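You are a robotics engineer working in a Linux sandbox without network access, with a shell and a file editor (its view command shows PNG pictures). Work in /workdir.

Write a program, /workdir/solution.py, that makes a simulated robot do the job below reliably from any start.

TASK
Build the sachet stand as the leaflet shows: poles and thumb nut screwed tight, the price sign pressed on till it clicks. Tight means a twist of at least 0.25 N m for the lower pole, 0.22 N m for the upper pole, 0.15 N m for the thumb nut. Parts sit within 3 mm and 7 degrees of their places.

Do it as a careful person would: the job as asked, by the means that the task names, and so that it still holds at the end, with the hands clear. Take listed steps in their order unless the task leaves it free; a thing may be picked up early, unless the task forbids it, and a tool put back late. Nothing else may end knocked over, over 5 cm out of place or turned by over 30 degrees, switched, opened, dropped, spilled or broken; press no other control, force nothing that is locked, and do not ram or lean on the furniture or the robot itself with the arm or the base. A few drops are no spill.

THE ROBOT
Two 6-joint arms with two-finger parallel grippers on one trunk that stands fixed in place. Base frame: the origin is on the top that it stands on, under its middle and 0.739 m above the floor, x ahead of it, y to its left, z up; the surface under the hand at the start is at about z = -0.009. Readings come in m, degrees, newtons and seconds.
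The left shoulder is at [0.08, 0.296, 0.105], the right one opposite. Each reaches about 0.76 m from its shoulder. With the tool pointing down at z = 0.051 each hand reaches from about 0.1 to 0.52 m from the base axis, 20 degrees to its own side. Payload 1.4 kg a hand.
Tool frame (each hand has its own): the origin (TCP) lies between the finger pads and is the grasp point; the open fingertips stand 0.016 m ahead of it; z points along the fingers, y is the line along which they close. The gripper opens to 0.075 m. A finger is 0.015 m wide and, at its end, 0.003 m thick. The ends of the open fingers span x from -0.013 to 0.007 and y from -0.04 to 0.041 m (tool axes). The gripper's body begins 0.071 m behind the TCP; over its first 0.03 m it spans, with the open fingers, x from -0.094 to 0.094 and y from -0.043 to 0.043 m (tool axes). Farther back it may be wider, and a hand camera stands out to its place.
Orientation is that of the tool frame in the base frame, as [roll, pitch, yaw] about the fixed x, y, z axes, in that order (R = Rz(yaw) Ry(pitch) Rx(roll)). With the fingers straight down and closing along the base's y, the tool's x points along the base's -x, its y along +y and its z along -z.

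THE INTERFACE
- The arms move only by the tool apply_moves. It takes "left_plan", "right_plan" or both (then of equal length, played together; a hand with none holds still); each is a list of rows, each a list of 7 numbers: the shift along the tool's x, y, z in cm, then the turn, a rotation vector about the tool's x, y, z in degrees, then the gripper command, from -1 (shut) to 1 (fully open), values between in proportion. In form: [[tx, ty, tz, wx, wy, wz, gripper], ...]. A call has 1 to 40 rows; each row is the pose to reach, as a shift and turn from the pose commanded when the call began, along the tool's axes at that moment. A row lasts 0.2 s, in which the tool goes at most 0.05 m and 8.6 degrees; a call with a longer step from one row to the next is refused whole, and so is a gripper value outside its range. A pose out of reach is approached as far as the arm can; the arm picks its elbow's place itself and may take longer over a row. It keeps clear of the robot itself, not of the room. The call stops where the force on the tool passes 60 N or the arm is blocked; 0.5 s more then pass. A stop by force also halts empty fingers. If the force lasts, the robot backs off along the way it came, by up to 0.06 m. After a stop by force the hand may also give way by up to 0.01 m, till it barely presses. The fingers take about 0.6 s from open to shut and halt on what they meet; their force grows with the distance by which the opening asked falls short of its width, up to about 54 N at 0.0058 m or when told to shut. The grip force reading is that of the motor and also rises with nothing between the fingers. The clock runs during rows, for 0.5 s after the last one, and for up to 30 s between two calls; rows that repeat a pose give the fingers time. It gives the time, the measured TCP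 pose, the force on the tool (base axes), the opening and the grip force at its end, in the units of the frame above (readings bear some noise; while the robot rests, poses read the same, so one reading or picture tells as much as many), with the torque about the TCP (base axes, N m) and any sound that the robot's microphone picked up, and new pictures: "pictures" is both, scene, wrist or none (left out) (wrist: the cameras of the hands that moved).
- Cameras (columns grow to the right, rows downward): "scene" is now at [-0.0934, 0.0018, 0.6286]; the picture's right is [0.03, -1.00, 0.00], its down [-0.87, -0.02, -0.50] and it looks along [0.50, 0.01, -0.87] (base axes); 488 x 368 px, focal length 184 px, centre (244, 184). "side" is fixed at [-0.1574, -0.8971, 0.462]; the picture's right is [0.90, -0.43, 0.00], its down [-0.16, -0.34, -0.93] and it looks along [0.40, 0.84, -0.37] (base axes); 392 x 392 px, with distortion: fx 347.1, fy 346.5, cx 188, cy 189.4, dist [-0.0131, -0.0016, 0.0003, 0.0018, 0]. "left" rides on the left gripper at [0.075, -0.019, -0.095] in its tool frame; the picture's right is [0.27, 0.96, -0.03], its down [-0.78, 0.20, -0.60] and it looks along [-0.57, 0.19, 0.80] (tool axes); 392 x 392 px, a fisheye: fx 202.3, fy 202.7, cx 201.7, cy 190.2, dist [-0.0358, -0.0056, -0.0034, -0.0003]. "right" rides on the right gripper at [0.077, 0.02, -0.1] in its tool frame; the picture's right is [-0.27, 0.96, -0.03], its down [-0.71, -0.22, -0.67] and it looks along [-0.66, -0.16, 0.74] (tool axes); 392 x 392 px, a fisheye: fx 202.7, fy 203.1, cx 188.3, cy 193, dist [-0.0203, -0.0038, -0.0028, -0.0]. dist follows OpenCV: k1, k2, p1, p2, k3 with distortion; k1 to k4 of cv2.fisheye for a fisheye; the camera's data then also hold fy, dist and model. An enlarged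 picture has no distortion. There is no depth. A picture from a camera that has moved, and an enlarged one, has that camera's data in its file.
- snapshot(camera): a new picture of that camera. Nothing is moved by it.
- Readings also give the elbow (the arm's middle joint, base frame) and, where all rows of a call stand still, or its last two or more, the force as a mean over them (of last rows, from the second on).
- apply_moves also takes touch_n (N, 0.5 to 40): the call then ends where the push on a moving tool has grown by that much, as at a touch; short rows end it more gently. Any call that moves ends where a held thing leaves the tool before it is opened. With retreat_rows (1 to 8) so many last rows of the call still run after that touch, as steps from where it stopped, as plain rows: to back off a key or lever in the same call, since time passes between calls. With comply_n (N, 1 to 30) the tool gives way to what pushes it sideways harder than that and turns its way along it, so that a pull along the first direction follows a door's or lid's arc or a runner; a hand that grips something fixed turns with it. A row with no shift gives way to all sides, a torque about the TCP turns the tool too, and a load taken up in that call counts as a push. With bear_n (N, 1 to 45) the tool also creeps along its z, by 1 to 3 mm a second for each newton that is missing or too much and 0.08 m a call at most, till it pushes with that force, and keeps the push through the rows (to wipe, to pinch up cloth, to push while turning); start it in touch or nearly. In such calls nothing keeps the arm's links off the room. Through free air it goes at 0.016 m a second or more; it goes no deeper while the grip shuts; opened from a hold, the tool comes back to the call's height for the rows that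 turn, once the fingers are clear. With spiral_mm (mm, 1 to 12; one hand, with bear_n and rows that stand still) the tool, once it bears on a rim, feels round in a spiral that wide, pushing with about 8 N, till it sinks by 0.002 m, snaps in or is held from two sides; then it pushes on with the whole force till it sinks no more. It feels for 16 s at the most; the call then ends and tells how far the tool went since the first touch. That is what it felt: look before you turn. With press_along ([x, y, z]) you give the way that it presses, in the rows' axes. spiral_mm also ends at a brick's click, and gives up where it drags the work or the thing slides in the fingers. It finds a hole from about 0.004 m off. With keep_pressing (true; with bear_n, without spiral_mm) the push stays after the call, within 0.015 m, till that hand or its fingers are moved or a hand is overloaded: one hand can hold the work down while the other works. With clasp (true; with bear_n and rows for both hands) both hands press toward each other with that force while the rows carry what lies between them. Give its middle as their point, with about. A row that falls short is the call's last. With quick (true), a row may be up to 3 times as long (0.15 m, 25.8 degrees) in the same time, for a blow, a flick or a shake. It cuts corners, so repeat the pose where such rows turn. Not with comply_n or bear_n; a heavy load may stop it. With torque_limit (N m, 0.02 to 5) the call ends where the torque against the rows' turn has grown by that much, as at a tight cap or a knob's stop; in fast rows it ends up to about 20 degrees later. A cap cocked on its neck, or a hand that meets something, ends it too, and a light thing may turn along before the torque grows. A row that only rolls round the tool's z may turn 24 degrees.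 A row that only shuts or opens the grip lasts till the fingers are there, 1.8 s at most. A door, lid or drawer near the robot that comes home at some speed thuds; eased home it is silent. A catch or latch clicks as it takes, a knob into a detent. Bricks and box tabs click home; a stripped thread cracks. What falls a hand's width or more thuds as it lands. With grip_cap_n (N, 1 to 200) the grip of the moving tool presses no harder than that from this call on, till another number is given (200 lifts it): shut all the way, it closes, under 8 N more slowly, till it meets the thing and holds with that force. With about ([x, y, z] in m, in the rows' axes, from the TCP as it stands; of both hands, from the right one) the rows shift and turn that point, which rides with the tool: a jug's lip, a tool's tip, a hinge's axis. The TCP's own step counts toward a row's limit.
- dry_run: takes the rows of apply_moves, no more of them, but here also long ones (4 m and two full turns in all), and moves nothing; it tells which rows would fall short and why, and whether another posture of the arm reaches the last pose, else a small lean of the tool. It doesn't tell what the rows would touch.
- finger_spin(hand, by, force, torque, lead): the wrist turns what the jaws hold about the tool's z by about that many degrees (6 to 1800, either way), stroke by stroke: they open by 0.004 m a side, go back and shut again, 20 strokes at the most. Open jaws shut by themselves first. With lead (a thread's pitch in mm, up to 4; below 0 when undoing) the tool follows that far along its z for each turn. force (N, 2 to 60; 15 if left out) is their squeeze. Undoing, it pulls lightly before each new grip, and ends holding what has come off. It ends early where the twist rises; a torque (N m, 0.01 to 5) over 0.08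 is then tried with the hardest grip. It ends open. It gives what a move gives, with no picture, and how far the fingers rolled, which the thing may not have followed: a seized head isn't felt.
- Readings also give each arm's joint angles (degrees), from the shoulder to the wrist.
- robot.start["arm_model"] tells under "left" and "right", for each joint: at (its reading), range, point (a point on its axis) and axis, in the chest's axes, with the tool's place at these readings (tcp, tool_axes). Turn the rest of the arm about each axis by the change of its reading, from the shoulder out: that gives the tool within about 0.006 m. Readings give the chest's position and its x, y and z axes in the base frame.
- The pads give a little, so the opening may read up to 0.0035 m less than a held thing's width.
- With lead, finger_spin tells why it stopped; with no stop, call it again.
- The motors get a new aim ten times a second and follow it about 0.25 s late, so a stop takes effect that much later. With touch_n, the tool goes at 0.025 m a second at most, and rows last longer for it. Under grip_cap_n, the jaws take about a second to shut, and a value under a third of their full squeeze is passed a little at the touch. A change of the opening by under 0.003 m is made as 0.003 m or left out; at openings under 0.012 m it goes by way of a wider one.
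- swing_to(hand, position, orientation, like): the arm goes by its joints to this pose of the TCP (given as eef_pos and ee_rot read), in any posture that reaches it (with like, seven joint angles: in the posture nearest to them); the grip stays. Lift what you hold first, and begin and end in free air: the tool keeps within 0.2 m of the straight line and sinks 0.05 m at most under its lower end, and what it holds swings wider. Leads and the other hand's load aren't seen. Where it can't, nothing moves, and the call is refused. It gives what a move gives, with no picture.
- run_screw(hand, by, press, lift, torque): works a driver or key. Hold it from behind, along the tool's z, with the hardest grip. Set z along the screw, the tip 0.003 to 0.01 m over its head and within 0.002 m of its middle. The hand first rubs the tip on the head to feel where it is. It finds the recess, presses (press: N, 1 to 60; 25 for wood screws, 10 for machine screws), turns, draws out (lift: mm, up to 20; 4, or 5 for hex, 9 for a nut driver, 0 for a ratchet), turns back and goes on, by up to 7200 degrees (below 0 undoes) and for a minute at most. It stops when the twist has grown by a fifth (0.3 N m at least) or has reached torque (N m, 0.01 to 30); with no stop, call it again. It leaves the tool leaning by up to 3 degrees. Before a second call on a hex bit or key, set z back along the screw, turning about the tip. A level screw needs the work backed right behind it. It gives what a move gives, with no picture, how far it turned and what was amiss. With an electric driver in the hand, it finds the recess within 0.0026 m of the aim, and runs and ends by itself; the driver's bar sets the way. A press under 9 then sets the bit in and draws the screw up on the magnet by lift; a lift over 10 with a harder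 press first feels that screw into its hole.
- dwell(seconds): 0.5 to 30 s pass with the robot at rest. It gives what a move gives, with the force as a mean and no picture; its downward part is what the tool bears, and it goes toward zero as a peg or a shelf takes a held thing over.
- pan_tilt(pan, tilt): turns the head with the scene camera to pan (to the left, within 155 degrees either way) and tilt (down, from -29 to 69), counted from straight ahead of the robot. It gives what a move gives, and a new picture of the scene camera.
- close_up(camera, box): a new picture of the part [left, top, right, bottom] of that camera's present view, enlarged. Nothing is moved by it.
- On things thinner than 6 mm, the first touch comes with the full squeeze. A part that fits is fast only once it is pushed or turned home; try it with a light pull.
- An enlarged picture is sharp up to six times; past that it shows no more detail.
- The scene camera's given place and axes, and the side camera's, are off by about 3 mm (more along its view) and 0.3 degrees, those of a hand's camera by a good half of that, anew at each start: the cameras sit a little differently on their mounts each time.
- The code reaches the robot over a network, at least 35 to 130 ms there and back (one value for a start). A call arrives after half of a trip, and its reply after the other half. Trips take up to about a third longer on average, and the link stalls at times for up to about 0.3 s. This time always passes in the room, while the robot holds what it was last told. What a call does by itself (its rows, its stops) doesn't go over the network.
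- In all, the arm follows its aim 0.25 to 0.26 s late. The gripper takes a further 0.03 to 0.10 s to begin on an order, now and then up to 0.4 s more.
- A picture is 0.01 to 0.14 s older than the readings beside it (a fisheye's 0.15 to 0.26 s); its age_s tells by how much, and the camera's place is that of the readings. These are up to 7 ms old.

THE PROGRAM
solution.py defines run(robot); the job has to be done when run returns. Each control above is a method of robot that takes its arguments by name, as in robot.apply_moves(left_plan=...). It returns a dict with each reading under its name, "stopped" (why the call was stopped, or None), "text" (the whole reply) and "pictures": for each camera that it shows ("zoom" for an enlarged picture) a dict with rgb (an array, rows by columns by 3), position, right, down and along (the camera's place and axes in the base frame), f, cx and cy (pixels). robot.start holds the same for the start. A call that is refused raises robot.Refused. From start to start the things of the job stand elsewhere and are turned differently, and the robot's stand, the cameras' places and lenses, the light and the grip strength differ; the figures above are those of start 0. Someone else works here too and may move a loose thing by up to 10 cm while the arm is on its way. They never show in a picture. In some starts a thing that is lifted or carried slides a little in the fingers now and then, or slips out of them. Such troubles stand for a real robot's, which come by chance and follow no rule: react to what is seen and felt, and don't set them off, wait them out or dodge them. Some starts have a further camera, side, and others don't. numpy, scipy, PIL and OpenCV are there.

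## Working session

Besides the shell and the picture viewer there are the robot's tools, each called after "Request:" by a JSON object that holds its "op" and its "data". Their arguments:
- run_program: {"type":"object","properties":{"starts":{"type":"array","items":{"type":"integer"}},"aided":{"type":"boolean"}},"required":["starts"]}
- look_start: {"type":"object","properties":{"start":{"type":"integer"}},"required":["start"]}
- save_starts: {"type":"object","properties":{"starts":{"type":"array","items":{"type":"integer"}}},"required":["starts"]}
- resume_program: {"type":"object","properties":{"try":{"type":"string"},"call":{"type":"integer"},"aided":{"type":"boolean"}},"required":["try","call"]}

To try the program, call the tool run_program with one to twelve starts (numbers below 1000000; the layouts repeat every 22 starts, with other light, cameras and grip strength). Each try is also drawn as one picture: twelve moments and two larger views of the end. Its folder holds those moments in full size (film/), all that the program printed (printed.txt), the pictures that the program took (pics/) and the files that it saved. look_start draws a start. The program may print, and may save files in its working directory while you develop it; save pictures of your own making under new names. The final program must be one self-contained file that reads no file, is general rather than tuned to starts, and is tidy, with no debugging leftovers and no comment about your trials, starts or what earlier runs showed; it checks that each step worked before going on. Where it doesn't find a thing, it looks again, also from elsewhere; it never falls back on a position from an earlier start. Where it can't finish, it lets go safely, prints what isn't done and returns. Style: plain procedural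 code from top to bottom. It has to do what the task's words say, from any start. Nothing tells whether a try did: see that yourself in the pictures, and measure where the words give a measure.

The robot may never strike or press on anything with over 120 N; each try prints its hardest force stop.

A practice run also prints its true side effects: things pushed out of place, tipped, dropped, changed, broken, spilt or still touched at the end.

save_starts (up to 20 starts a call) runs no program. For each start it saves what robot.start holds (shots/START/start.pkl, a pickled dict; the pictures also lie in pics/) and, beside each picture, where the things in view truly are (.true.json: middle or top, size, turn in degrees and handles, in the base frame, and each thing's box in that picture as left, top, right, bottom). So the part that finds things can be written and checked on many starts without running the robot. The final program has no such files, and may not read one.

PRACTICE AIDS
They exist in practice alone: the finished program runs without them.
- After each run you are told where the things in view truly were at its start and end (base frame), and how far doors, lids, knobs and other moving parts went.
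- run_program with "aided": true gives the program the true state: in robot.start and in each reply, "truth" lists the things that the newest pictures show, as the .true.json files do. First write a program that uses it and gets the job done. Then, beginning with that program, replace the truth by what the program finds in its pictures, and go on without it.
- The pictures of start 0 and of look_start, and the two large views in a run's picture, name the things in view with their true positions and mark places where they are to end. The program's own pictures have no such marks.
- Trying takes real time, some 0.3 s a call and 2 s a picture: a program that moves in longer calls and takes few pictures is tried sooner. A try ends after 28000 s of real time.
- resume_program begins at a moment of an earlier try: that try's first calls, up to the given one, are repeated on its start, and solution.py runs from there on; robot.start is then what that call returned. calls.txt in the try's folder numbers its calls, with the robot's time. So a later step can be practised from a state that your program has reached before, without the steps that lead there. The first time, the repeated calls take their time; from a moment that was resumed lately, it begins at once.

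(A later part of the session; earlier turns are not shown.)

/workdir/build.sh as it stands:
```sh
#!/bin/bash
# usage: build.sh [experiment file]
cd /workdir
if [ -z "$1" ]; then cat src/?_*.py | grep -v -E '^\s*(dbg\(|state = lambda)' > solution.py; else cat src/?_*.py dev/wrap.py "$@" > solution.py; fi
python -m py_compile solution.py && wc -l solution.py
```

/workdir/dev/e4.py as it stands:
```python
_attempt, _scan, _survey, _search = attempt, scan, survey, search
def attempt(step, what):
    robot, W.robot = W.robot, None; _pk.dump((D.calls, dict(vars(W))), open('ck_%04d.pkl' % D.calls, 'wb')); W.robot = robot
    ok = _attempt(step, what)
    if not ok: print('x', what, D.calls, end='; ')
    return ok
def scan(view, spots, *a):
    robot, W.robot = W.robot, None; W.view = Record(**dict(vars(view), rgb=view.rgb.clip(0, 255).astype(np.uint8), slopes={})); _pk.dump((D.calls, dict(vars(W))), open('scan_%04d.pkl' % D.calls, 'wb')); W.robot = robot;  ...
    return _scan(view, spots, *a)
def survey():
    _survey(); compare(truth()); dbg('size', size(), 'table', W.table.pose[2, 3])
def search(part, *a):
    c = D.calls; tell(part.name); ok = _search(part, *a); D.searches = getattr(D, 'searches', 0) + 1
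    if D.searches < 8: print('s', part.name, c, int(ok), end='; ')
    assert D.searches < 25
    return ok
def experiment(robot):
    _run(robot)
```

View /workdir/runs/042_start155/film.png

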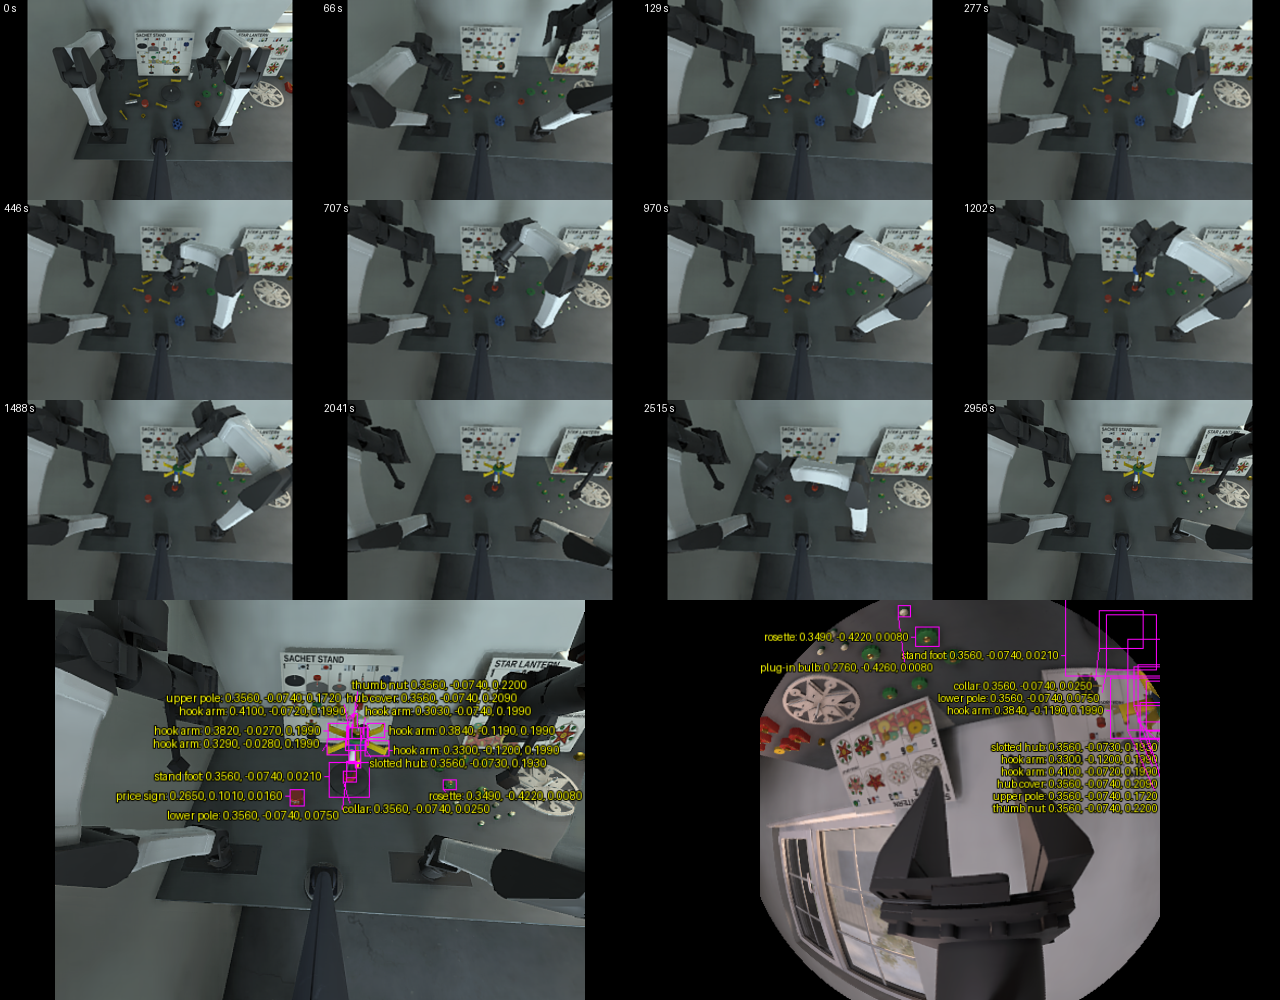

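View /workdir/runs/042_start156/film.png

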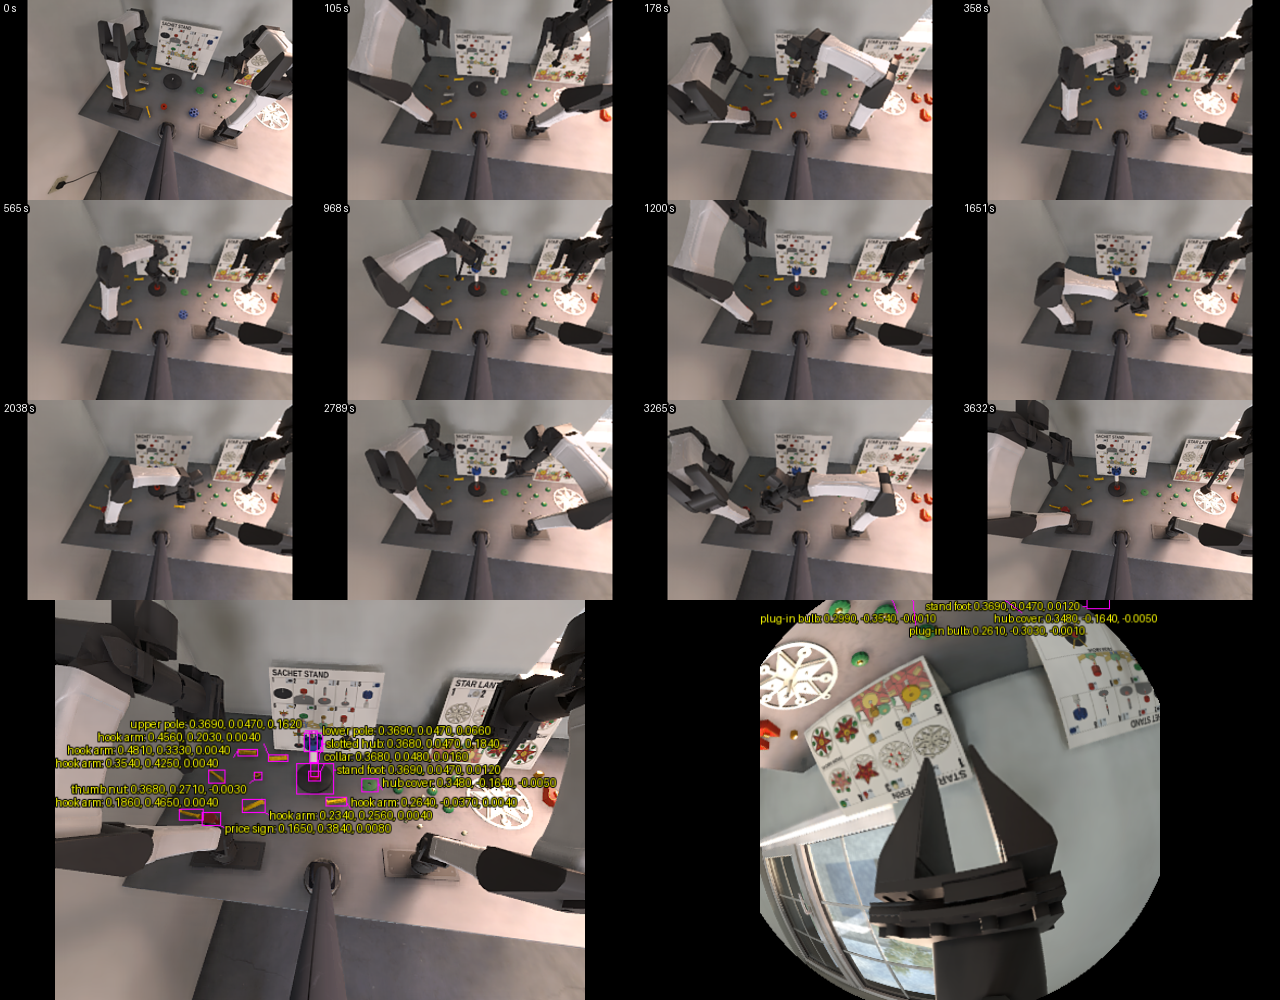

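```bash
cd /workdir && ./build.sh dev/e4.py && cat src/g_handling.py
```

```text
2391 solution.py


# ---------------------------------------------------------------- handling

HELD = spread((2, 0.3, 2), (1, 5, 1))
TILTS = (-40, -30, -15, 0, 20, 40)


def trace(arm, tools, rest=1, **options):
    """Lead the tool through these true poses, one a row, after the fingers have got to their opening."""
    path = joints_for(arm.base.pose, np.array(tools))
    if np.isnan(path).any():
        return False
    sense, arm.sense = arm.sense, np.clip(arm.sense + (path[-1] - true_joints(arm, arm.q)) / 0.3, -1, 1)
    path, arm.sense = [read_joints(arm, q) for q in path], sense
    return follow(arm, [arm.q] * (arm.grip != arm.gripped) + path, rest, **options)


def glide(arm, goal, stride=0.008, rest=1, **options):
    """Move the tool in a straight line to a true pose."""
    start = where(arm)
    step = gap(start, goal)
    count = int(max(norm(step[:3]) / stride, norm(step[3:]) / (4 * DEG))) + 1
    return trace(arm, [nudged(start, step * k / count) for k in range(1, count + 1)], rest, **options)


def settle(arm, goal, tolerance):
    """Correct what friction has left of the way to the goal. False if the tool stays far off."""
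    for _ in range(2):
        if norm(gap(where(arm), goal)[:3]) > tolerance:
            glide(arm, goal)
    return norm(gap(where(arm), goal)[:3]) < 3 * tolerance


def set_opening(arm, width):
    arm.grip = float(np.clip(2 * width / 0.075 - 1, -1, 1))


def work_fingers(arm, width, **options):
    set_opening(arm, width)
    send(arm, [arm.aim] * 2, **options)


def pinch(x, z, azimuth, tilt, depth):
    """Tool pose in a part's frame: the fingers close across the point (x, 0, z), which lies depth beyond the TCP (mm)."""
    return shift(x * MM, 0, z * MM) @ turn("z", azimuth) @ turn("y", 180 - tilt) @ shift(0, 0, -depth * MM)


def low_pinch(x, azimuth, tilt, depth, gap_mm):
    """A pinch whose fingertips stay so far above the part's underside."""
    return pinch(x, gap_mm + (16 - depth) * np.cos(tilt * DEG) + 7 * abs(np.sin(tilt * DEG)), azimuth, tilt, depth)


def rate(arm, tools, spared, opening, *others):
    """Scores for tool poses, each with its others, by their distance to joint stops and obstacles; below 0 won't do."""
    q = joints_for(arm.base.pose, np.array([tools, *others]))
    margin = joint_margin(q - W.x[arm.offset]).min(0)
    for barred in arm.barred:
        margin[np.abs(q - barred).max(2).min(0) < 9] = 0
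    score, able = np.full(len(tools), -1.0), np.flatnonzero(margin > 2.5)
    if len(able):
        room, floor, own = (value.reshape(len(q), -1).min(0) for value in
                            clearance(arm, q[:, able].reshape(-1, 6), obstacles(arm, spared, True), opening, loaded=False))
        ease = np.minimum(margin[able], 12) / 12 + 1 - np.abs(q[0, able, 4:]).sum(1) / 250
        space = np.minimum(np.minimum(room, own * 0.6), 0.015) / 0.005
        score[able] = np.where(floor > 0, space + np.where(space > 0.1, ease, 0.9), -1)
    return score


def all_round(grasps):
    return (turn("z", np.arange(0, 360, 15))[:, None] @ np.array(grasps)).reshape(-1, 4, 4)


def hook_grasps(lean):
    """Pinches of the nub and of the bar of a hook that stands, or has tipped over by this angle."""
    tilts = -lean * np.array([0.54, 0.6]) if lean else (-45, -25, 0, 25, 45)
    nubs = [pinch(66.75 * size(), (17.8 + 3.75 * abs(np.tan(tilt * DEG))) * size() + 0.9, 90 * side, tilt * side, 16)
            for side in (-1, 1) for tilt in tilts]
    if lean:
        flank = up(8.9 * MM * size()) @ turn("x", -lean)
        return np.array(nubs + [flank @ low_pinch(x, azimuth, tilt, 14.5, -2.5)
                                for x in (30, 48) for azimuth in (0, 180) for tilt in (-40, -20, 0, 20, 40, 55)])
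    bars = np.array([low_pinch(x, azimuth, tilt, 8, 3) for x in (16, 25, 37, 50) for azimuth in (0, 180) for tilt in TILTS])
    head = [(np.eye(4), KINDS["hook"].solids[0], size())]
    return np.r_[nubs, bars[(distance_to(head, carry(bars, FINGER_BEADS[:, :3])) - FINGER_BEADS[:, 3]).min(1) > 3 * MM]]


def grasps_of(part):
    """Every way to take the part off the table as it lies."""
    lean = quarters(tilt_of(part, where(part)))
    if part.name == "hook":
        return hook_grasps(lean)
    if part.name.endswith("pole"):
        above = [pinch(0, 58, 0, tilt, 8) for tilt in ((0, 15, 30) if part.name == "lower pole" else (35,))]
        aslant = [pinch(2 * np.sign(tilt), 56, 0, tilt, 11) for tilt in (-60, -55, -50, 55, 60, 65)]
        across = [pinch(0, z, 0, side + tilt, 11.5) for z in (25, 45) for side in (-90, 90) for tilt in (-30, -10, 10, 30)]
        return all_round(above + aslant + across)
    height = part.kind.height / MM
    if lean == 90:
        return all_round([pinch(0, height / 2, 0, side + tilt, 11) for side in (-90, 90) for tilt in TILTS])
    return inverse(tipped(part, lean)) @ all_round([low_pinch(0, 0, tilt, 11, max(1.5, height - 15)) for tilt in TILTS])


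def width_of(part):
    """The width that the fingers take, by the part's latest grasp."""
    if part.name == "hook":
        return np.abs(part.grasp[:3, 1]) @ [6.5, 7.5, 17.8] * MM * size()
    return 2 * part.kind.solids[0].half[0] * size()


def span(part):
    """How wide the fingers open for the part."""
    return min(0.075, width_of(part) + 0.018)


def standoff(part, poses, tools, distance):
    """Tool poses so far short of a grasp: back along the fingers for a standing pole or a fallen hook, else straight up."""
    level = poses[..., 2:3, 2:3] > 0.5
    backward = level if part.name.endswith("pole") else ~level & (part.name == "hook")
    return np.where(backward, tools @ up(-1.4 * distance), up(distance) @ tools)


def rate_grasps(arm, part, poses, grasps):
    """Scores, poses by grasps, for taking the part where it would lie. A hook's small nub is the second choice."""
    poses = np.reshape(poses, (-1, 1, 4, 4))
    tools = poses @ grasps
    slope, steepest = np.abs(tools[..., 2, 1]), 0.5 if part.awry else 0.3 if part.name.endswith("pole") else 0.1
    score, level = np.full(slope.shape, -1.0), (slope < steepest) & (tools[..., 2, 2] < -0.35)
    before, after = standoff(part, poses, tools, 0.05), up(0.035) @ tools
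    score[level] = rate(arm, tools[level], [part], span(part), before[level], after[level])
    by_nub = (part.name == "hook") * (poses[..., 2, 2] > 0.995) * np.abs(grasps[:, 0, 1])
    return score * (1 - slope) * (1 - 0.6 * by_nub)


def free_places(part, count):
    """Poses on bare table, between the arms, where there is room for the part."""
    spots = W.random.uniform([0.15, max(-0.32, W.border + 0.05), 0], [0.42, 0.32, 0], (20 * count, 3))
    room = distance_to(things([part]) + MAST, carry(where(W.table), spots + [0, 0, 0.005])) - part.kind.radius
    spots = spots[np.argsort(-np.minimum(room, 0.02), kind="stable")[:count]]
    return np.array([where(W.table) @ shift(*spot) @ turn("z", W.random.uniform(0, 360)) for spot in spots])


def best_transfer(part, pose, places, worth):
    """The best way to move the part from a pose to each of the places, as (score, arm, grasp, place), best first."""
    options, grasps = [], grasps_of(part)
    for arm in W.arms:
        here = rate_grasps(arm, part, pose, grasps)[0]
        some = [k for k in np.argsort(-here - W.random.uniform(0, 1, len(here)))[:16] if here[k] > 0]
        if some:
            there = np.minimum(rate_grasps(arm, part, places, grasps[some]), worth[:, None])
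            score = np.minimum(there, here[some] + there / 10 - 0.1)
            options += [(row.max(), arm, grasps[some[row.argmax()]], place) for row, place in zip(score, places) if row.max() > 0]
    return sorted(options, key=lambda option: -option[0])


def plan_transfer(part, arm, finals):
    """The first move of those that bring the part upright to where the arm can take it by one of the final grasps."""
    lean, goals = quarters(tilt_of(part, where(part))), free_places(part, 200)
    short = 0 if part.name.endswith("pole") else 12 if part.name == "hook" or lean == 180 else 25
    worth = np.maximum(rate_grasps(arm, part, goals @ tipped(part, 0), finals[::1 + len(finals) // 9]).max(1), 2.1 * bool(lean))
    goals, worth = goals[worth > 2] @ tipped(part, lean - np.sign(lean) * (90 - short)), worth[worth > 2]
    options = best_transfer(part, where(part), goals, worth)[:1]
    if options and options[0][0] > 3.3:
        return options[0]
    halts = free_places(part, 60) @ tipped(part, lean)
    for score, mover, grasp, place in best_transfer(part, where(part), halts, np.full(len(halts), 9))[:30]:
        if options and max(option[0] for option in options) >= min(score - 1, 3.2):
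            break
        options += [(min(score, onward[0]) - 1, mover, grasp, place) for onward in best_transfer(part, place, goals, worth)[:1]]
    return max(options, key=lambda option: option[0], default=None)


def go_to(arm, tool):
    """Travel to a true pose; one that can't be got to is barred from then on."""
    q = joints_for(arm.base.pose, tool)
    if joint_margin(q) < -8:
        return False
    if not travel(arm, q):
        arm.barred.append(q)
        return False
    return True


def by_stud(arm, part):
    """Whether a pole has slid through the fingers so far that they have shut on its stud."""
    return part.name.endswith("pole") and 3 * MM < arm.opening < 14 * MM


def holds(arm, part):
    return part.parent is arm and (0.8 * width_of(part) - 3.5 * MM < arm.opening < width_of(part) + 2 * MM or by_stud(arm, part))


def slid(part):
    """Whether the held part has moved so far in the fingers that it has to be taken anew."""
    off = gap(np.eye(4), part.pose @ part.grasp)
    return norm(off[:3]) > 5 * MM or part.pose[:3, 2] @ part.grasp[2, :3] < np.cos(9 * DEG)


def check_grip(arm, part):
    """See how the part sits in the fingers, where it may have slid. False if it has left them."""
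    if not holds(arm, part):
        work_fingers(arm, span(part))
        return lose(part)
    if by_stud(arm, part) and not slid(part):
        hold = 90 * MM if arm.opening > 9 * MM else part.kind.height - 5 * MM
        part.pose = part.pose @ up(inverse(part.pose)[2, 3] - hold * size())
        loosen(part, 3 * HELD)
    loosen(part, HELD / 5)
    if not look(arm.camera, part, draws=4):
        look(arm.camera, part, 3 * HELD, 30)
    return True


def let_go(arm, part):
    """Take the load off the arm, then open the fingers: first a little, so that they steady the part, then wide."""
    send(arm, [read_pose(W.reply, arm.name)] * 2)
    work_fingers(arm, max(width_of(part) + 4 * MM, 0.0125))
    work_fingers(arm, span(part))


def pick(arm, part, grasp):
    """Take the part off the table by this grasp and lift it."""
    part.grasp, part.rest = grasp, resting(part, where(part))
    set_opening(arm, span(part))
    if not go_to(arm, standoff(part, where(part), where(part) @ grasp, 0.05)):
        return False
    seen = look(arm.camera, part, draws=6)
    if seen is not False:
        glide(arm, standoff(part, where(part), where(part) @ grasp, 0.02), rest=2)
        seen = look(arm.camera, part, draws=2)
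    if not seen:
        arm.barred.append(true_joints(arm, arm.q))
        return seen is False and refute(part)
    if part.name == "lower pole" and not confirm_stud(arm.camera, part):
        return False
    glide(arm, where(part) @ grasp, 0.005)
    if not settle(arm, where(part) @ grasp, 1.2 * MM):
        arm.barred.append(true_joints(arm, arm.q))
        glide(arm, standoff(part, where(part), where(arm), 0.05), rest=2)
        return False
    work_fingers(arm, 0)
    attach(part, arm, spread((0.7, 0.8, 0.5), 0.8))
    off = gap(np.eye(4), part.pose @ grasp)
    part.pose, part.play = nudged(np.eye(4), off * [1, 0, 1, 0, 1, 0]) @ inverse(grasp), HELD
    if abs(arm.opening + 1.5 * MM - width_of(part)) > 3.5 * MM:
        arm.barred.append(true_joints(arm, arm.q))
        work_fingers(arm, span(part))
    glide(arm, up(0.035) @ where(arm), rest=2)
    return check_grip(arm, part)


def set_down(arm, part, place):
    """Put the held part on the table at this pose and take the hand away."""
    if not go_to(arm, up(0.03) @ place @ inverse(part.pose)) or not check_grip(arm, part):
        return False
    look(W.scene, part)
    glide(arm, up(0.005) @ place @ inverse(part.pose))
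    glide(arm, up(-0.002) @ place @ inverse(part.pose), 0.002, free=False)
    lean = tilt_of(part, place)
    place = shift(*(where(part) - place)[:2, 3], 0) @ place @ inverse(tipped(part, lean)) @ tipped(part, quarters(lean))
    let_go(arm, part)
    reset(part, W.table, inverse(where(W.table)) @ place, spread((2, 2, 0.2), (0.1, 0.1, 3)))
    part.play, part.awry = LYING, False
    glide(arm, standoff(part, place, where(arm), 0.05), rest=2)
    return not 5 < abs(lean) < 45 and look(arm.camera, part, draws=6) or lose(part)


def put_away(arm):
    """Set down whatever the arm holds, the way it lay, on any bare spot that the arm can get to."""
    for part in W.parts:
        for _ in range(6):
            if part.parent is arm and check_grip(arm, part):
                places = free_places(part, 150) @ part.rest
                place = places[rate_grasps(arm, part, places, part.grasp[None]).argmax()]
                if allowed(arm, place @ part.grasp):
                    set_down(arm, part, place)
    return not any(part.parent is arm for part in W.parts)


def loose_parts():
    return [part for part in W.parts if part.found and part.parent is W.table and part.name != "foot"]


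def recheck(poses):
    """Look whether the loose parts near these poses, and the tall one, are still where they were; search for one that isn't."""
    for part in loose_parts():
        before = where(part)
        near = part.name == "upper pole" or min(norm((before - pose)[:2, 3]) for pose in poses) < 0.13
        if near and in_sight(W.scene, part) > 0.7 and look(W.scene, part, draws=2) is False and not part.faint:
            lose(part)
            part.faint = search(part) and norm((where(part) - before)[:3, 3]) < 0.01
            return False
    return True


def carry_out(part, arm, grasp, place):
    """Pick the part up by a grasp, and set it down at the place if there is one. False if the robot won't go there."""
    dbg('PLAN', part.name, arm.name, grasp[2, 2].round(2), place is not None and np.r_[place[:3, 3], place[2, 2]])
    poses = [where(part)] + [place] * (place is not None)
    able = park(other_arm(arm)) and all(allowed(arm, standoff(part, T, T @ grasp, z)) for T in poses for z in (0, 0.05))
    if able and recheck(poses) and pick(arm, part, grasp) and place is not None:
        set_down(arm, part, place)
    return able


def make_room(part):
    """Move the nearest loose part that may be in the way to another spot."""
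    def away(poses):
        return norm(poses[..., :2, 3] - place_of(part, where(part))[:2], axis=-1)

    for other in sorted(loose_parts(), key=lambda other: away(where(other))):
        if other is not part and away(where(other)) < 0.19:
            places = free_places(other, 100) @ tipped(other, quarters(tilt_of(other, where(other))))
            for plan in best_transfer(other, where(other), places, 9 * (away(places) > 0.22))[:1]:
                carry_out(other, *plan[1:])
                return


def fingertips_at(part, opening):
    """Tool poses of any lean whose fingertips, so far open, lie low across the part's long axis or round a hook's nub."""
    azimuth, tilt, roll, along = W.random.uniform([0, 115, 0, -0.7], [360, 180, 360, 0.7], (6000, 4)).T
    tools, pose, hook = turn("z", azimuth) @ turn("y", tilt) @ turn("z", roll), scaled(where(part)), part.name == "hook"
    body, axis = part.kind.solids[hook], np.eye(3)[0 if hook else 2]
    aims, heights = carry(pose, body.middle + np.outer(along, body.half * axis)), carry(pose, body.corners)[:, 2]
    aims[:, 2] = heights.min() + 3 * MM
    askew = np.abs(tools[:, :3, 1] @ pose[:3, :3] @ axis) * bool(opening) > 0.5
    if hook and tilt_of(part, pose) ** 2 < 100:
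        aims[askew], askew = carry(pose, np.array([[66.75, 0, 19]]) * MM), False
    tips = carry(tools, np.array([(x * MM, side * (opening / 2 + 3 * MM), 0.016) for x in (-6, 7) for side in (-1, 1)]))
    tools[:, :3, 3] = aims - np.c_[0.012 * tools[:, :2, 2], tips[..., 2].min(1)]
    return tools[(np.abs(tools[:, 2, 1]) * opening < np.ptp(heights) / 5) > askew]


def open_ways(part):
    """Directions and lengths by which a low part can slide unhindered, each with the score for grasping it there."""
    corners = carry(scaled(where(part)), part.kind.corners)
    if np.ptp(corners[:, 2]) > 0.065:
        return
    points = np.r_[corners, (corners + corners.mean(0)) / 2]
    for way, length in itertools.product(ring(1, 0, 12)[1:], (0.06, 0.12)):
        room = distance_to(things([part]) + MAST, points + np.linspace(0, way * length, 13)[:, None]).min(1)
        if room.min() > min(room[0] - 1 * MM, 4 * MM):
            place = shift(*way * (length - 0.01)) @ where(part)
            worth = max(rate_grasps(arm, part, place, grasps_of(part)).max() for arm in W.arms)
            if worth > 1:
                yield way, length, worth


def plan_shifts(part):
    """Ways to tow or push a low part to where it can be grasped, as (score, arm, opening, tool, shift), best first."""
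    plans = []
    for way, length, worth in open_ways(part):
        for arm, opening in itertools.product(W.arms, (span(part), 0)):
            tools, move = fingertips_at(part, opening), shift(*way * length)
            back = W.random.uniform(0.008, part.kind.radius + 0.02, len(tools)) * (opening == 0)
            starts = tools - back[:, None, None] * (shift(*way) - np.eye(4))
            scores = np.minimum(rate(arm, starts, [], opening, starts @ up(-0.04)), rate(arm, tools, [part], opening, move @ starts))
            score = min(scores.max(), worth) * (1.3 - 5 * length)
            if score > 1:
                plans.append((2 * score if opening else score, arm, opening, starts[(scores - 20 * back).argmax()], move))
    return sorted(plans, key=lambda plan: -plan[0])


def dislodge(part):
    """Slide a part that can't be grasped where it lies onto open table: pinched askew, or else pushed by the shut fingers."""
    for _, arm, opening, tool, way in plan_shifts(part)[:6]:
        dbg('PLAN push', part.name, arm.name, way[:2, 3], opening, tool[:3, 2], where(part)[:3, 3])
        hold = inverse(where(part)) @ tool
        set_opening(arm, opening)
        if park(other_arm(arm)) and allowed(arm, tool) and go_to(arm, tool @ up(-0.04)):
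            if look(arm.camera, part, draws=6) is not False:
                glide(arm, where(part) @ hold, 0.005)
                work_fingers(arm, 0, grip_cap_n=6)
                glide(arm, way @ where(part) @ hold, 0.004, free=False)
                work_fingers(arm, opening, grip_cap_n=200)
                glide(arm, where(arm) @ up(-0.04))
            return lose(part)
    return False


def fetch(arm, part, finals):
    """Get the part into the arm's hand by one of the final grasps, after moving it about on the table if need be."""
    if part.parent is arm and check_grip(arm, part) and not slid(part):
        return True
    balked = 0
    for _ in range(40):
        if not all(map(put_away, W.arms)) or not (part.found or search(part)):
            return False
        if not part.sure and not examine(part):
            continue
        scores = rate_grasps(arm, part, where(part), finals)[0] - 9 * (where(part)[2, 2] < 0.5)
        plan = None if scores.max() > 2.2 else plan_transfer(part, arm, finals)
        if scores.max() > max(0, plan[0] if plan else 0):
            plan = scores.max(), arm, finals[scores.argmax()], None
        if plan and plan[0] > (balked < 3) and carry_out(part, *plan[1:]):
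            if plan[3] is None and part.parent is arm and not slid(part):
                return True
        else:
            dbg('PLAN', part.name, 'none', plan and plan[0], balked)
            balked += 1
            if balked > 20:
                return refute(part)
            if balked % 3 == 0:
                (dislodge if balked % 9 else make_room)(part)
    return False
```

```bash
cd /workdir && cat mont.py; awk '$2>1480 && $2<1900' runs/042_start155/calls.txt | awk '{c=substr($4,1,1); if (c!=p) printf " %s%s", $1, c; else printf "%s", c; p=c}' | cut -c1-2000; echo; cat runs/042_start155/pics/500_zoom.json | head -c 700
```

```text
import sys
from PIL import Image, ImageDraw
def mont(out, files, cols, scale=1.0):
    ims=[Image.open(f).convert('RGB') for f in files]
    w=max(i.width for i in ims);h=max(i.height for i in ims)
    rows=(len(ims)+cols-1)//cols
    M=Image.new('RGB',(w*cols,h*rows))
    for k,i in enumerate(ims):
        d=ImageDraw.Draw(i); d.text((2,i.height-12),files[k].split('/')[-1],fill=(255,255,0))
        M.paste(i,((k%cols)*w,(k//cols)*h))
    if scale!=1: M=M.resize((int(M.width*scale),int(M.height*scale)),Image.LANCZOS)
    M.save(out)
if __name__=='__main__':
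    mont(sys.argv[1], sys.argv[4:], int(sys.argv[2]), float(sys.argv[3]))
 850aaaaaaaaa 859cc 861aaaaaa 867cc 869aaaaaa 875cc 877aaaaaa 883cc 885aaaaaa 891cc 893aaaaaa 899cc 901aaa 904s 905a 906ccc 909a 910s 911aa 913ccc 916a 917s 918a 919cccccccc 927aa 929cccccccc 937a 938ccccccccc 947aa 949c 950aa 952cccccccc 960aa 962cccccccc 970a 971ccccccccc 980a 981ccccccccc 990a 991ccccccccc 1000a 1001ccccccccc 1010a 1011c 1012a 1013dd 1015c 1016aa 1018cccccccc 1026aa 1028cccccccc 1036a 1037ccccccccc 1046aa 1048ccccccccc 1057a 1058ccccccccc 1067a 1068ccccccccc 1077a 1078ccccccccc 1087a 1088ccccccccc 1097aa 1099c
cat: runs/042_start155/pics/500_zoom.json: No such file or directory
```

Request:
{"op": "run_program", "data": {"starts": [155,156]}}

```text
start 155: the program ran to its end; ended at 2244 s after 1471 calls; force stops 0; side effects: none; picture: runs/043_start155/film.png
truly, at the start (base frame, m): stand foot middle [0.356, -0.074, 0.021], turned -109.0 degrees; collar middle [0.266, -0.25, 0.007], turned 112.0 degrees; slotted hub middle [0.125, -0.102, 0.011], turned -50.0 degrees; hook arm middle [0.185, 0.233, 0.013], turned -139.0 degrees; hook arm middle [0.253, -0.006, 0.013], turned -112.0 degrees; hook arm middle [0.471, -0.119, 0.013], turned -94.0 degrees; hook arm middle [0.419, 0.125, 0.013], turned -54.0 degrees; hook arm middle [0.468, 0.135, 0.013], turned 105.0 degrees; hook arm middle [0.336, 0.178, 0.013], turned -99.0 degrees; hub cover middle [0.35, -0.327, 0.004], turned -42.0 degrees; lower pole middle [0.279, 0.189, 0.012], turned -79.0 degrees; upper pole middle [0.494, -0.227, 0.064], turned -125.0 degrees; thumb nut middle [0.18, 0.108, 0.006], turned 137.0 degrees; price sign middle [0.265, 0.101, 0.016], turned -103.0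 degrees; rosette middle [0.423, -0.403, 0.008], turned -97.0 degrees; rosette middle [0.349, -0.422, 0.008], turned -113.0 degrees
truly, at the end (base frame, m): stand foot middle [0.356, -0.074, 0.021], turned -112.0 degrees; collar middle [0.356, -0.073, 0.025], turned 116.0 degrees; slotted hub middle [0.356, -0.074, 0.193], turned 124.0 degrees; hook arm middle [0.327, -0.029, 0.199], turned 124.0 degrees; hook arm middle [0.303, -0.077, 0.199], turned -176.0 degrees; hook arm middle [0.38, -0.026, 0.199], turned 64.0 degrees; hook arm middle [0.333, -0.121, 0.199], turned -116.0 degrees; hook arm middle [0.41, -0.07, 0.199], turned 4.0 degrees; hook arm middle [0.386, -0.118, 0.199], turned -56.0 degrees; hub cover middle [0.357, -0.074, 0.209], turned -8.0 degrees; lower pole middle [0.356, -0.074, 0.075], turned 63.0 degrees; upper pole middle [0.356, -0.074, 0.172], turned 74.0 degrees; thumb nut middle [0.356, -0.074, 0.22], turned 84.0 degrees; price sign middle [0.265, 0.101, 0.016], turned -103.0 degrees; plug-in bulb middle [0.276, -0.426, 0.008], turned -112.0 degrees; rosette middle [0.349, -0.422, 0.008], turned -113.0 degrees
s cover 580 1; x nut 955; s nut 955 1; x nut 1032; s nut 1032 1; x nut 1133; s nut 1133 1; s nut 1180 1; s nut 1257 1; x nut 1290; s nut 1290 1; x nut 1375; x nut 1469; Not done: nut
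Not done: sign
calls 1471 real s 3142

start 156: the program ran to its end; ended at 1827 s after 1248 calls; force stops 0; side effects: none; picture: runs/043_start156/film.png
truly, at the start (base frame, m): stand foot middle [0.371, 0.047, 0.012], turned -172.0 degrees; collar middle [0.151, 0.058, -0.002], turned 178.0 degrees; slotted hub middle [0.162, -0.141, 0.002], turned 58.0 degrees; hook arm middle [0.354, 0.425, 0.004], turned -123.0 degrees; hook arm middle [0.456, 0.203, 0.004], turned -83.0 degrees; hook arm middle [0.186, 0.465, 0.004], turned 78.0 degrees; hook arm middle [0.088, 0.146, 0.004], turned -147.0 degrees; hook arm middle [0.481, 0.333, 0.004], turned 88.0 degrees; hook arm middle [0.234, 0.256, 0.004], turned 121.0 degrees; hub cover middle [0.348, -0.164, -0.005], turned -125.0 degrees; lower pole middle [0.298, 0.254, 0.004], turned 91.0 degrees; upper pole middle [0.446, -0.1, 0.055], turned -101.0 degrees; thumb nut middle [0.368, 0.271, -0.003], turned 95.0 degrees; price sign middle [0.165, 0.384, 0.008], turned 168.0 degrees; rosette middle [0.329, -0.27, -0.001], turned -77.0 degrees; rosette middle [0.418, -0.366, -0.001], turned -63.0 degrees
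truly, at the end (base frame, m): stand foot middle [0.368, 0.047, 0.012], turned -178.0 degrees; collar middle [0.368, 0.047, 0.016], turned -146.0 degrees; slotted hub middle [0.368, 0.047, 0.184], turned 99.0 degrees; hook arm middle [0.354, 0.425, 0.004], turned -123.0 degrees; hook arm middle [0.456, 0.203, 0.004], turned -83.0 degrees; hook arm middle [0.186, 0.465, 0.004], turned 78.0 degrees; hook arm middle [0.195, -0.187, 0.004], turned 82.0 degrees; hook arm middle [0.481, 0.333, 0.004], turned 88.0 degrees; hook arm middle [0.234, 0.256, 0.004], turned 121.0 degrees; hub cover middle [0.348, -0.164, -0.005], turned -125.0 degrees; lower pole middle [0.368, 0.047, 0.066], turned 48.0 degrees; upper pole middle [0.368, 0.047, 0.162], turned 162.0 degrees; thumb nut middle [0.368, 0.271, -0.003], turned 95.0 degrees; price sign middle [0.165, 0.384, 0.008], turned 168.0 degrees; rosette middle [0.329, -0.27, -0.001], turned -77.0 degrees; rosette middle [0.418, -0.366, -0.001], turned -63.0 degrees
s sign 55 1; s collar 157 1; s collar 179 1; s hook 587 1; s hook 606 1; s hook 625 1; s hook 645 1; search(part)):
                                                            ~~~~~~^^^^^^
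  File "solution.py", line 2388, in search
    assert D.searches < 25
           ^^^^^^^^^^^^^^^
AssertionError

calls 1248 real s 2026
```

```bash
cd /workdir && ./dv 043_start155 895 1035 'TWIST|TIGHT|STEP|HEIGHT|stopped|nut|swing|SEARCH|PLAN' 190 | head -70; echo; ./dv 043_start155 936 952 'mv|apply|swing' 230
```

```text
[900] fit right nut sup .43 sh .69 sur 27 mm [-.6 -3.8 .9] deg [.7 -2.8 .4]
[901] TWIST 0 True .05 h 9.0 23
[903] TWIST 1 True .07 h 8.6 23
[905] TWIST 2 True .08 h 8.3 23
[908] fit right nut sup .45 sh .71 sur 23 mm [-.9 -2.6 -.2] deg [4.9 27.3 -1.5]
[909] TWIST 3 True .04 h 7.9 23
[911] TWIST 4 True .06 h 7.5 23
[913] TWIST 5 True .06 h 7.1 23
[916] fit right nut sup .41 sh .65 sur 21 mm [-.7 -3.5 2.] deg [-4. -38. 3.8]
[917] TWIST 6 True .05 h 6.8 23
[919] TWIST 7 True .05 h 6.4 23
[921] TWIST 8 True .05 h 6.0 23
[924] fit right nut sup .42 sh .56 sur 10 mm [-.7 -3. .4] deg [.2 -3.7 .4]
[925] TWIST 9 True .08 h 5.7 23
[927] TWIST 10 True .05 h 5.3 23
[929] TWIST 11 True .06 h 4.9 23
[932] fit right nut sup .41 sh .55 sur 15 mm [-.6 -3.6 1.7] deg [-4.4 -39.6 3.8]
[933] TWIST 12 True .05 h 4.5 23
[935] TWIST 13 True .05 h 4.2 23
[937] TWIST 14 True .05 h 3.8 23
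[940] fit right nut sup .37 sh .53 sur 10 mm [-.7 -3.3 .8] deg [.5 -1. .1]
[941] TWIST 15 True .15 h 3.4 23
[943] mv r 25,'grip_cap_n': 17} t 1702.5 [.3566,-.0767,.2383] F [-.9,-.4,-.3] M [.03,-.02,.06] w .007 15.8 stopped in row 18 (right hand): the held thing left the tool; the commanded pose is
[944] swing_to {'hand': 'right','position': [.36,-.08,.24],'orientation': [177.9,39.5,-163.5]} t 1703.3 [.3569,-.0769,.2385] F [.7,.3,-.5] M [-.02,.04,-.03] w .0072 16.1
[944] TWIST 16 False -.03 h 3.1 23
[947] fit right nut sup .42 sh .51 sur 9 mm [-.9 -3.1 .8] deg [.8 1.7 -.1]
[949] mv r 25,'grip_cap_n': 17} t 1711.4 [.3539,-.0831,.2418] F [.9,-.1,2.5] M [-.08,.08,.08] w .0069 41.8 stopped in row 7 (right hand): the held thing left the tool; the commanded pose is 
[950] swing_to {'hand': 'right','position': [.35,-.08,.24],'orientation': [177.7,41.1,-112.0]} t 1712.2 [.3541,-.0833,.2417] F [-.1,-.8,1.2] M [-.03,.02,.0] w .0067 41.5
[950] TWIST 17 False .0 h 2.8 23
[953] fit right nut sup .48 sh .57 sur 13 mm [-.8 -3.3 -.4] deg [.4 -.7 .2]
[954] fit scene nut sup .43 sh .50 sur 7 mm [-.1 .8 .5] deg [-.3 .2 .8]
[955] fit right nut sup .07 sh .85 sur 24 mm [-1.1 -2.5 -1.9] deg [-.1 -.1 -.7]
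[955] STEP nut False
[956] SEARCH nut
[966] fit scene nut sup .47 sh 1.00 sur 58 mm [3.9 6.3 -5.5] deg [.3 -10.8 -17.7]
[966] MARK nut .47 [.56 -.55 .01] False .47
[966] fit scene nut sup .23 sh 1.00 sur 4 mm [-2. .2 -2.1] deg [.3 .7 2.1]
[966] MARK nut .23 [.57 -.55 .01] .32 .21
[966] fit scene nut sup .47 sh 1.00 sur 51 mm [-2.4 5.6 -1.4] deg [.4 4.1 7.8]
[966] MARK nut .47 [.56 -.55 .01] False .47
[966] fit scene nut sup .15 sh 1.00 sur 2 mm [-1.4 -.1 .1] deg [-0. 1.8 3.1]
[966] MARK nut .18 [.36 -.42 0.] .42 .08
[966] fit scene nut sup .16 sh 1.00 sur 3 mm [-3.6 -.4 .3] deg [-0. -3.2 -5.5]
[966] MARK nut .16 [.37 -.43 .01] .49 .07
[966] fit scene nut sup .01 sh .25 sur 3 mm [.6 4.7 -2.7] deg [-0. -2.4 -4.2]
[966] fit scene nut sup .24 sh 1.00 sur 11 mm [-4. 3.3 -3.1] deg [-.3 -7.3 -11.8]
[966] MARK nut .24 [.55 -.61 .01] .31 .22
[966] fit scene nut sup .22 sh 1.00 sur 14 mm [-7.5 -.2 -1.5] deg [.1 -12.1 -20.]
[966] MARK nut .22 [.57 -.55 .01] .33 .2
[966] fit scene nut sup .16 sh 1.00 sur 1 mm [1. -.2 1.6] deg [-.2 5.8 10.4]
[966] MARK nut .19 [.47 -.59 0.] .48 .08
[966] fit scene nut sup .45 sh 1.00 sur 64 mm [.8 -1.3 1.8] deg [.1 18.9 32.6]
[966] MARK nut .45 [.56 -.55 .01] False .45
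[966] fit scene nut sup .21 sh 1.00 sur 3 mm [.6 2.5 -2.5] deg [-.2 7.2 12.1]
[966] MARK nut .21 [.44 -.42 .01] False .21
[966] fit scene nut sup .21 sh 1.00 sur 3 mm [.6 -0. 1.3] deg [.2 -2.1 -3.2]
[966] MARK nut .21 [.47 -.6 .01] False .21
[966] OPTION nut .43 [.56 -.55 .01] 21 [-1. 0. 0.] False False
[966] OPTION nut .43 [.56 -.55 .01] 21 [-1. 0. 0.] False False
[966] OPTION nut .41 [.56 -.55 .01] 22 [-1. 0. 0.] False False
[966] OPTION nut .21 [.44 -.42 .01] 46 [-1. 0. 0.] False False
[966] OPTION nut .18 [.57 -.55 .01] 118 [-1. 0. 0.] False False
[966] OPTION nut .18 [.36 -.42 0.] -4 [0. 0. 1.] False False
[966] OPTION nut .18 [.57 -.55 .01] 113 [-1. 0. 0.] False False
[966] OPTION nut .16 [.37 -.43 .01] 156 [-1. 0. 0.] False False
[966] OPTION nut .12 [.55 -.61 .01] 104 [-1. 0. 0.] False False
[966] OPTION nut .1 [.47 -.59 0.] -12 [0. 0. 1.] False False
[966] OPTION nut .1 [.47 -.6 .01] 34 [-1. 0. 0.] False False
[966] OPTION nut -.02 [.35 -.54 .01] 150 [-1. 0. 0.] False False
[968] swing_to {'hand': 'left','position': [.25,.33,.32],'orientation': [-178.5,46.2,-168.4]} t 1726.5 [.2487,.3306,.3243] F [-.2,-.2,.3] M [.03,.0,-.01] w .0253 .1

[936] mv r 20} t 1672.8 [.3575,-.083,.2398] F [-2.3,-1.1,-2.4] M [-.02,-.04,-.04] w .0464 .1
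[937] mv r 25,'grip_cap_n': 17} t 1679.8 [.3504,-.0751,.2348] F [-1.4,-1.6,.4] M [-.11,.07,.04] w .0268 14.9
[938] mv r 20} t 1684.6 [.3592,-.0828,.238] F [-2.4,-1.1,-2.4] M [-.03,-.06,.0] w .0468 .1
[941] mv r 25,'grip_cap_n': 17} t 1692.0 [.3515,-.0756,.2328] F [-.6,-2.9,.3] M [-.05,.14,.13] w .0271 14.9
[942] mv r 20} t 1696.8 [.3574,-.0828,.2378] F [-2.7,-.3,-2.9] M [-.02,-.07,-.05] w .0462 .0
[943] mv r 25,'grip_cap_n': 17} t 1702.5 [.3566,-.0767,.2383] F [-.9,-.4,-.3] M [.03,-.02,.06] w .007 15.8 stopped in row 18 (right hand): the held thing left the tool; the commanded pose is now the measured one
[944] swing_to {'hand': 'right','position': [.36,-.08,.24],'orientation': [177.9,39.5,-163.5]} t 1703.3 [.3569,-.0769,.2385] F [.7,.3,-.5] M [-.02,.04,-.03] w .0072 16.1
[945] mv r 15} t 1707.1 [.3576,-.0826,.2408] F [-3.1,-.3,-2.1] M [-.03,-.03,-.05] w .0462 .1
[949] mv r 25,'grip_cap_n': 17} t 1711.4 [.3539,-.0831,.2418] F [.9,-.1,2.5] M [-.08,.08,.08] w .0069 41.8 stopped in row 7 (right hand): the held thing left the tool; the commanded pose is now the measured one
[950] swing_to {'hand': 'right','position': [.35,-.08,.24],'orientation': [177.7,41.1,-112.0]} t 1712.2 [.3541,-.0833,.2417] F [-.1,-.8,1.2] M [-.03,.02,.0] w .0067 41.5
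[951] mv r 2,'grip_cap_n': 200} t 1713.5 [.3545,-.0836,.2418] F [.1,.2,-.1] M [-.01,.01,.01] w .0466 .0
[952] mv r 8} t 1715.7 [.3436,-.108,.2753] F [-.3,-.9,-1.9] M [.0,-.02,-.05] w .0466 .1
```

```bash
cd /workdir && ./dv 043_start156 545 650 'STEP|stopped|hook|SEARCH|PLAN' 150 | grep -v TRUTH | head -70
```

```text
[555] STEP hub True
[555] PLAN hook right -.77 [.31 .16 -.01 1.]
[561] fit scene hook sup .89 sh 1.00 sur 1 mm [0. -0. .1] deg [.1 0. -.1]
[562] fit scene hook sup .87 sh 1.00 sur 1 mm [-.2 -.2 .5] deg [.4 -.5 -0.]
[564] fit right hook sup .83 sh 1.00 sur 4 mm [.8 1.2 2.9] deg [-.4 -.3 -0.]
[566] fit right hook sup .80 sh 1.00 sur 2 mm [.6 -.4 -0.] deg [.1 -.1 -.2]
[572] fit right hook sup .84 sh .47 sur 2 mm [2.2 4.1 2.8] deg [-4.2 2.2 .3]
[574] fit right hook sup .83 sh .52 sur 2 mm [.5 1.3 1.5] deg [-1.7 .6 -.1]
[581] fit right hook sup .81 sh 1.00 sur 2 mm [-.6 -1.8 -.6] deg [-.2 .1 -.4]
[581] PLAN hook left -.81 False
[584] fit scene hook sup .88 sh 1.00 sur 0 mm [.1 .3 -.2] deg [0. -.1 -0.]
[585] fit scene hook sup .88 sh 1.00 sur 1 mm [-.2 -.1 .4] deg [.3 -.5 -0.]
[587] fit left hook sup .00 sh 1.00 sur 0 mm [.3 -3.3 -5.3] deg [.1 1.9 -.1]
[588] SEARCH hook
[598] fit scene hook sup .88 sh 1.00 sur 0 mm [0. 1. -.5] deg [0. -.5 -.8]
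[598] MARK hook .91 [.3 .16 0.] False .88
[598] fit scene hook sup .48 sh 1.00 sur 3 mm [.6 -1.4 .8] deg [0. -.1 -.2]
[598] MARK hook .51 [.23 .15 0.] False .48
[598] fit scene hook sup .42 sh 1.00 sur 22 mm [-.3 11.8 -6.7] deg [0. 1.9 3.4]
[598] MARK hook .45 [.24 .15 0.] False .42
[598] fit scene hook sup .48 sh 1.00 sur 29 mm [2.2 -4.2 2.4] deg [0. .1 .3]
[598] MARK hook .48 [.25 .14 .01] False .48
[598] fit scene hook sup .44 sh 1.00 sur 36 mm [2.1 -7.2 5.7] deg [.3 .1 .5]
[598] MARK hook .44 [.31 .15 .01] False .44
[598] fit scene hook sup .48 sh 1.00 sur 32 mm [-2.6 5. -2.8] deg [0. -.3 -.5]
[598] MARK hook .48 [.3 .17 .01] False .48
[598] fit scene hook sup .26 sh .88 sur 3 mm [4.5 -3.1 -.3] deg [.3 2.8 5.1]
[598] fit scene hook sup .27 sh .88 sur 0 mm [1.9 3.3 8.8] deg [-5.3 3.8 1.]
[598] MARK hook .23 [.54 .4 0.] False .26
[598] fit scene hook sup .31 sh 1.00 sur 32 mm [-14.5 -5.6 6.3] deg [-.1 5.8 11.2]
[598] MARK hook .34 [.2 .14 0.] False .31
[598] fit scene hook sup .50 sh 1.00 sur 28 mm [3.4 -1.1 2.3] deg [-.2 .3 1.1]
[598] MARK hook .5 [.23 .16 .01] False .5
[598] fit scene hook sup .08 sh .75 sur 1 mm [-.9 -1.9 1.] deg [-0. -1.4 -2.4]
[598] fit scene hook sup .09 sh .73 sur 10 mm [9.1 2.5 -1.] deg [34.7 -2.7 15.5]
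[598] MARK hook .02 [.4 .23 .02] False .08
[598] fit scene hook sup .34 sh 1.00 sur 11 mm [2.8 -10. 7.4] deg [-.3 5.8 9.6]
[598] MARK hook .37 [.28 .16 0.] False .34
[598] fit scene hook sup .52 sh .93 sur 27 mm [11.5 0. .8] deg [.1 .1 .4]
[598] fit scene hook sup .54 sh .93 sur 14 mm [-2.8 -2.1 1.1] deg [1.9 -3.9 1.7]
[598] MARK hook .46 [.37 .44 .01] False .52
[598] fit scene hook sup .88 sh 1.00 sur 0 mm [-0. -0. -0.] deg [0. -0. 0.]
[598] OPTION hook .83 [.3 .16 0.] -169 [0. 0. 1.] False True
[600] PLAN hook left -.94 [.19 -.04 -.01 1.]
[603] fit scene hook sup .88 sh 1.00 sur 0 mm [0. .1 -.1] deg [0. -.1 -.1]
[604] fit scene hook sup .88 sh 1.00 sur 1 mm [-.2 -.1 .4] deg [.3 -.6 -0.]
[606] fit left hook sup .00 sh 1.00 sur 0 mm [.9 -4.6 -5.2] deg [.2 1.1 -.3]
[607] SEARCH hook
[617] fit scene hook sup .88 sh 1.00 sur 0 mm [0. .9 -.5] deg [0. -.5 -.7]
[617] MARK hook .91 [.3 .16 0.] False .88
[617] fit scene hook sup .47 sh 1.00 sur 3 mm [.7 -1.4 .8] deg [0. -.1 -.3]
[617] MARK hook .5 [.23 .15 0.] False .47
[617] fit scene hook sup .40 sh 1.00 sur 22 mm [-.2 11.8 -6.7] deg [0. 1.9 3.4]
[617] MARK hook .43 [.24 .15 0.] False .4
[617] fit scene hook sup .48 sh 1.00 sur 30 mm [2.8 -4.1 -.7] deg [-.2 -.4 .4]
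[617] MARK hook .48 [.25 .14 .01] False .48
[617] fit scene hook sup .44 sh 1.00 sur 36 mm [2.3 -7.2 4.] deg [0. .2 .4]
[617] MARK hook .44 [.31 .15 .01] False .44
[617] fit scene hook sup .43 sh 1.00 sur 31 mm [-3.8 -5.2 2.9] deg [0. 0. .1]
[617] MARK hook .43 [.31 .17 .01] False .43
[617] fit scene hook sup .26 sh .88 sur 3 mm [4.4 -3.2 -.3] deg [.3 2.8 5.1]
[617] fit scene hook sup .26 sh .88 sur 0 mm [2.1 4.1 8.8] deg [-6.3 3.7 1.]
[617] MARK hook .23 [.54 .4 0.] False .26
[617] fit scene hook sup .32 sh 1.00 sur 33 mm [-14.8 -6.8 7.6] deg [-.4 6.5 10.7]
[617] MARK hook .35 [.2 .14 -0.] False .32
[617] fit scene hook sup .50 sh 1.00 sur 29 mm [3.4 -1.1 2.3] deg [-.2 .3 1.1]
[617] MARK hook .5 [.23 .16 .01] False .5
[617] fit scene hook sup .52 sh .93 sur 27 mm [10.6 -.3 2.4] deg [.4 .1 .5]
[617] fit scene hook sup .55 sh .93 sur 15 mm [-2.9 -2.3 1.] deg [4.1 -2.5 1.2]
[617] MARK hook .46 [.37 .44 .01] False .52
```

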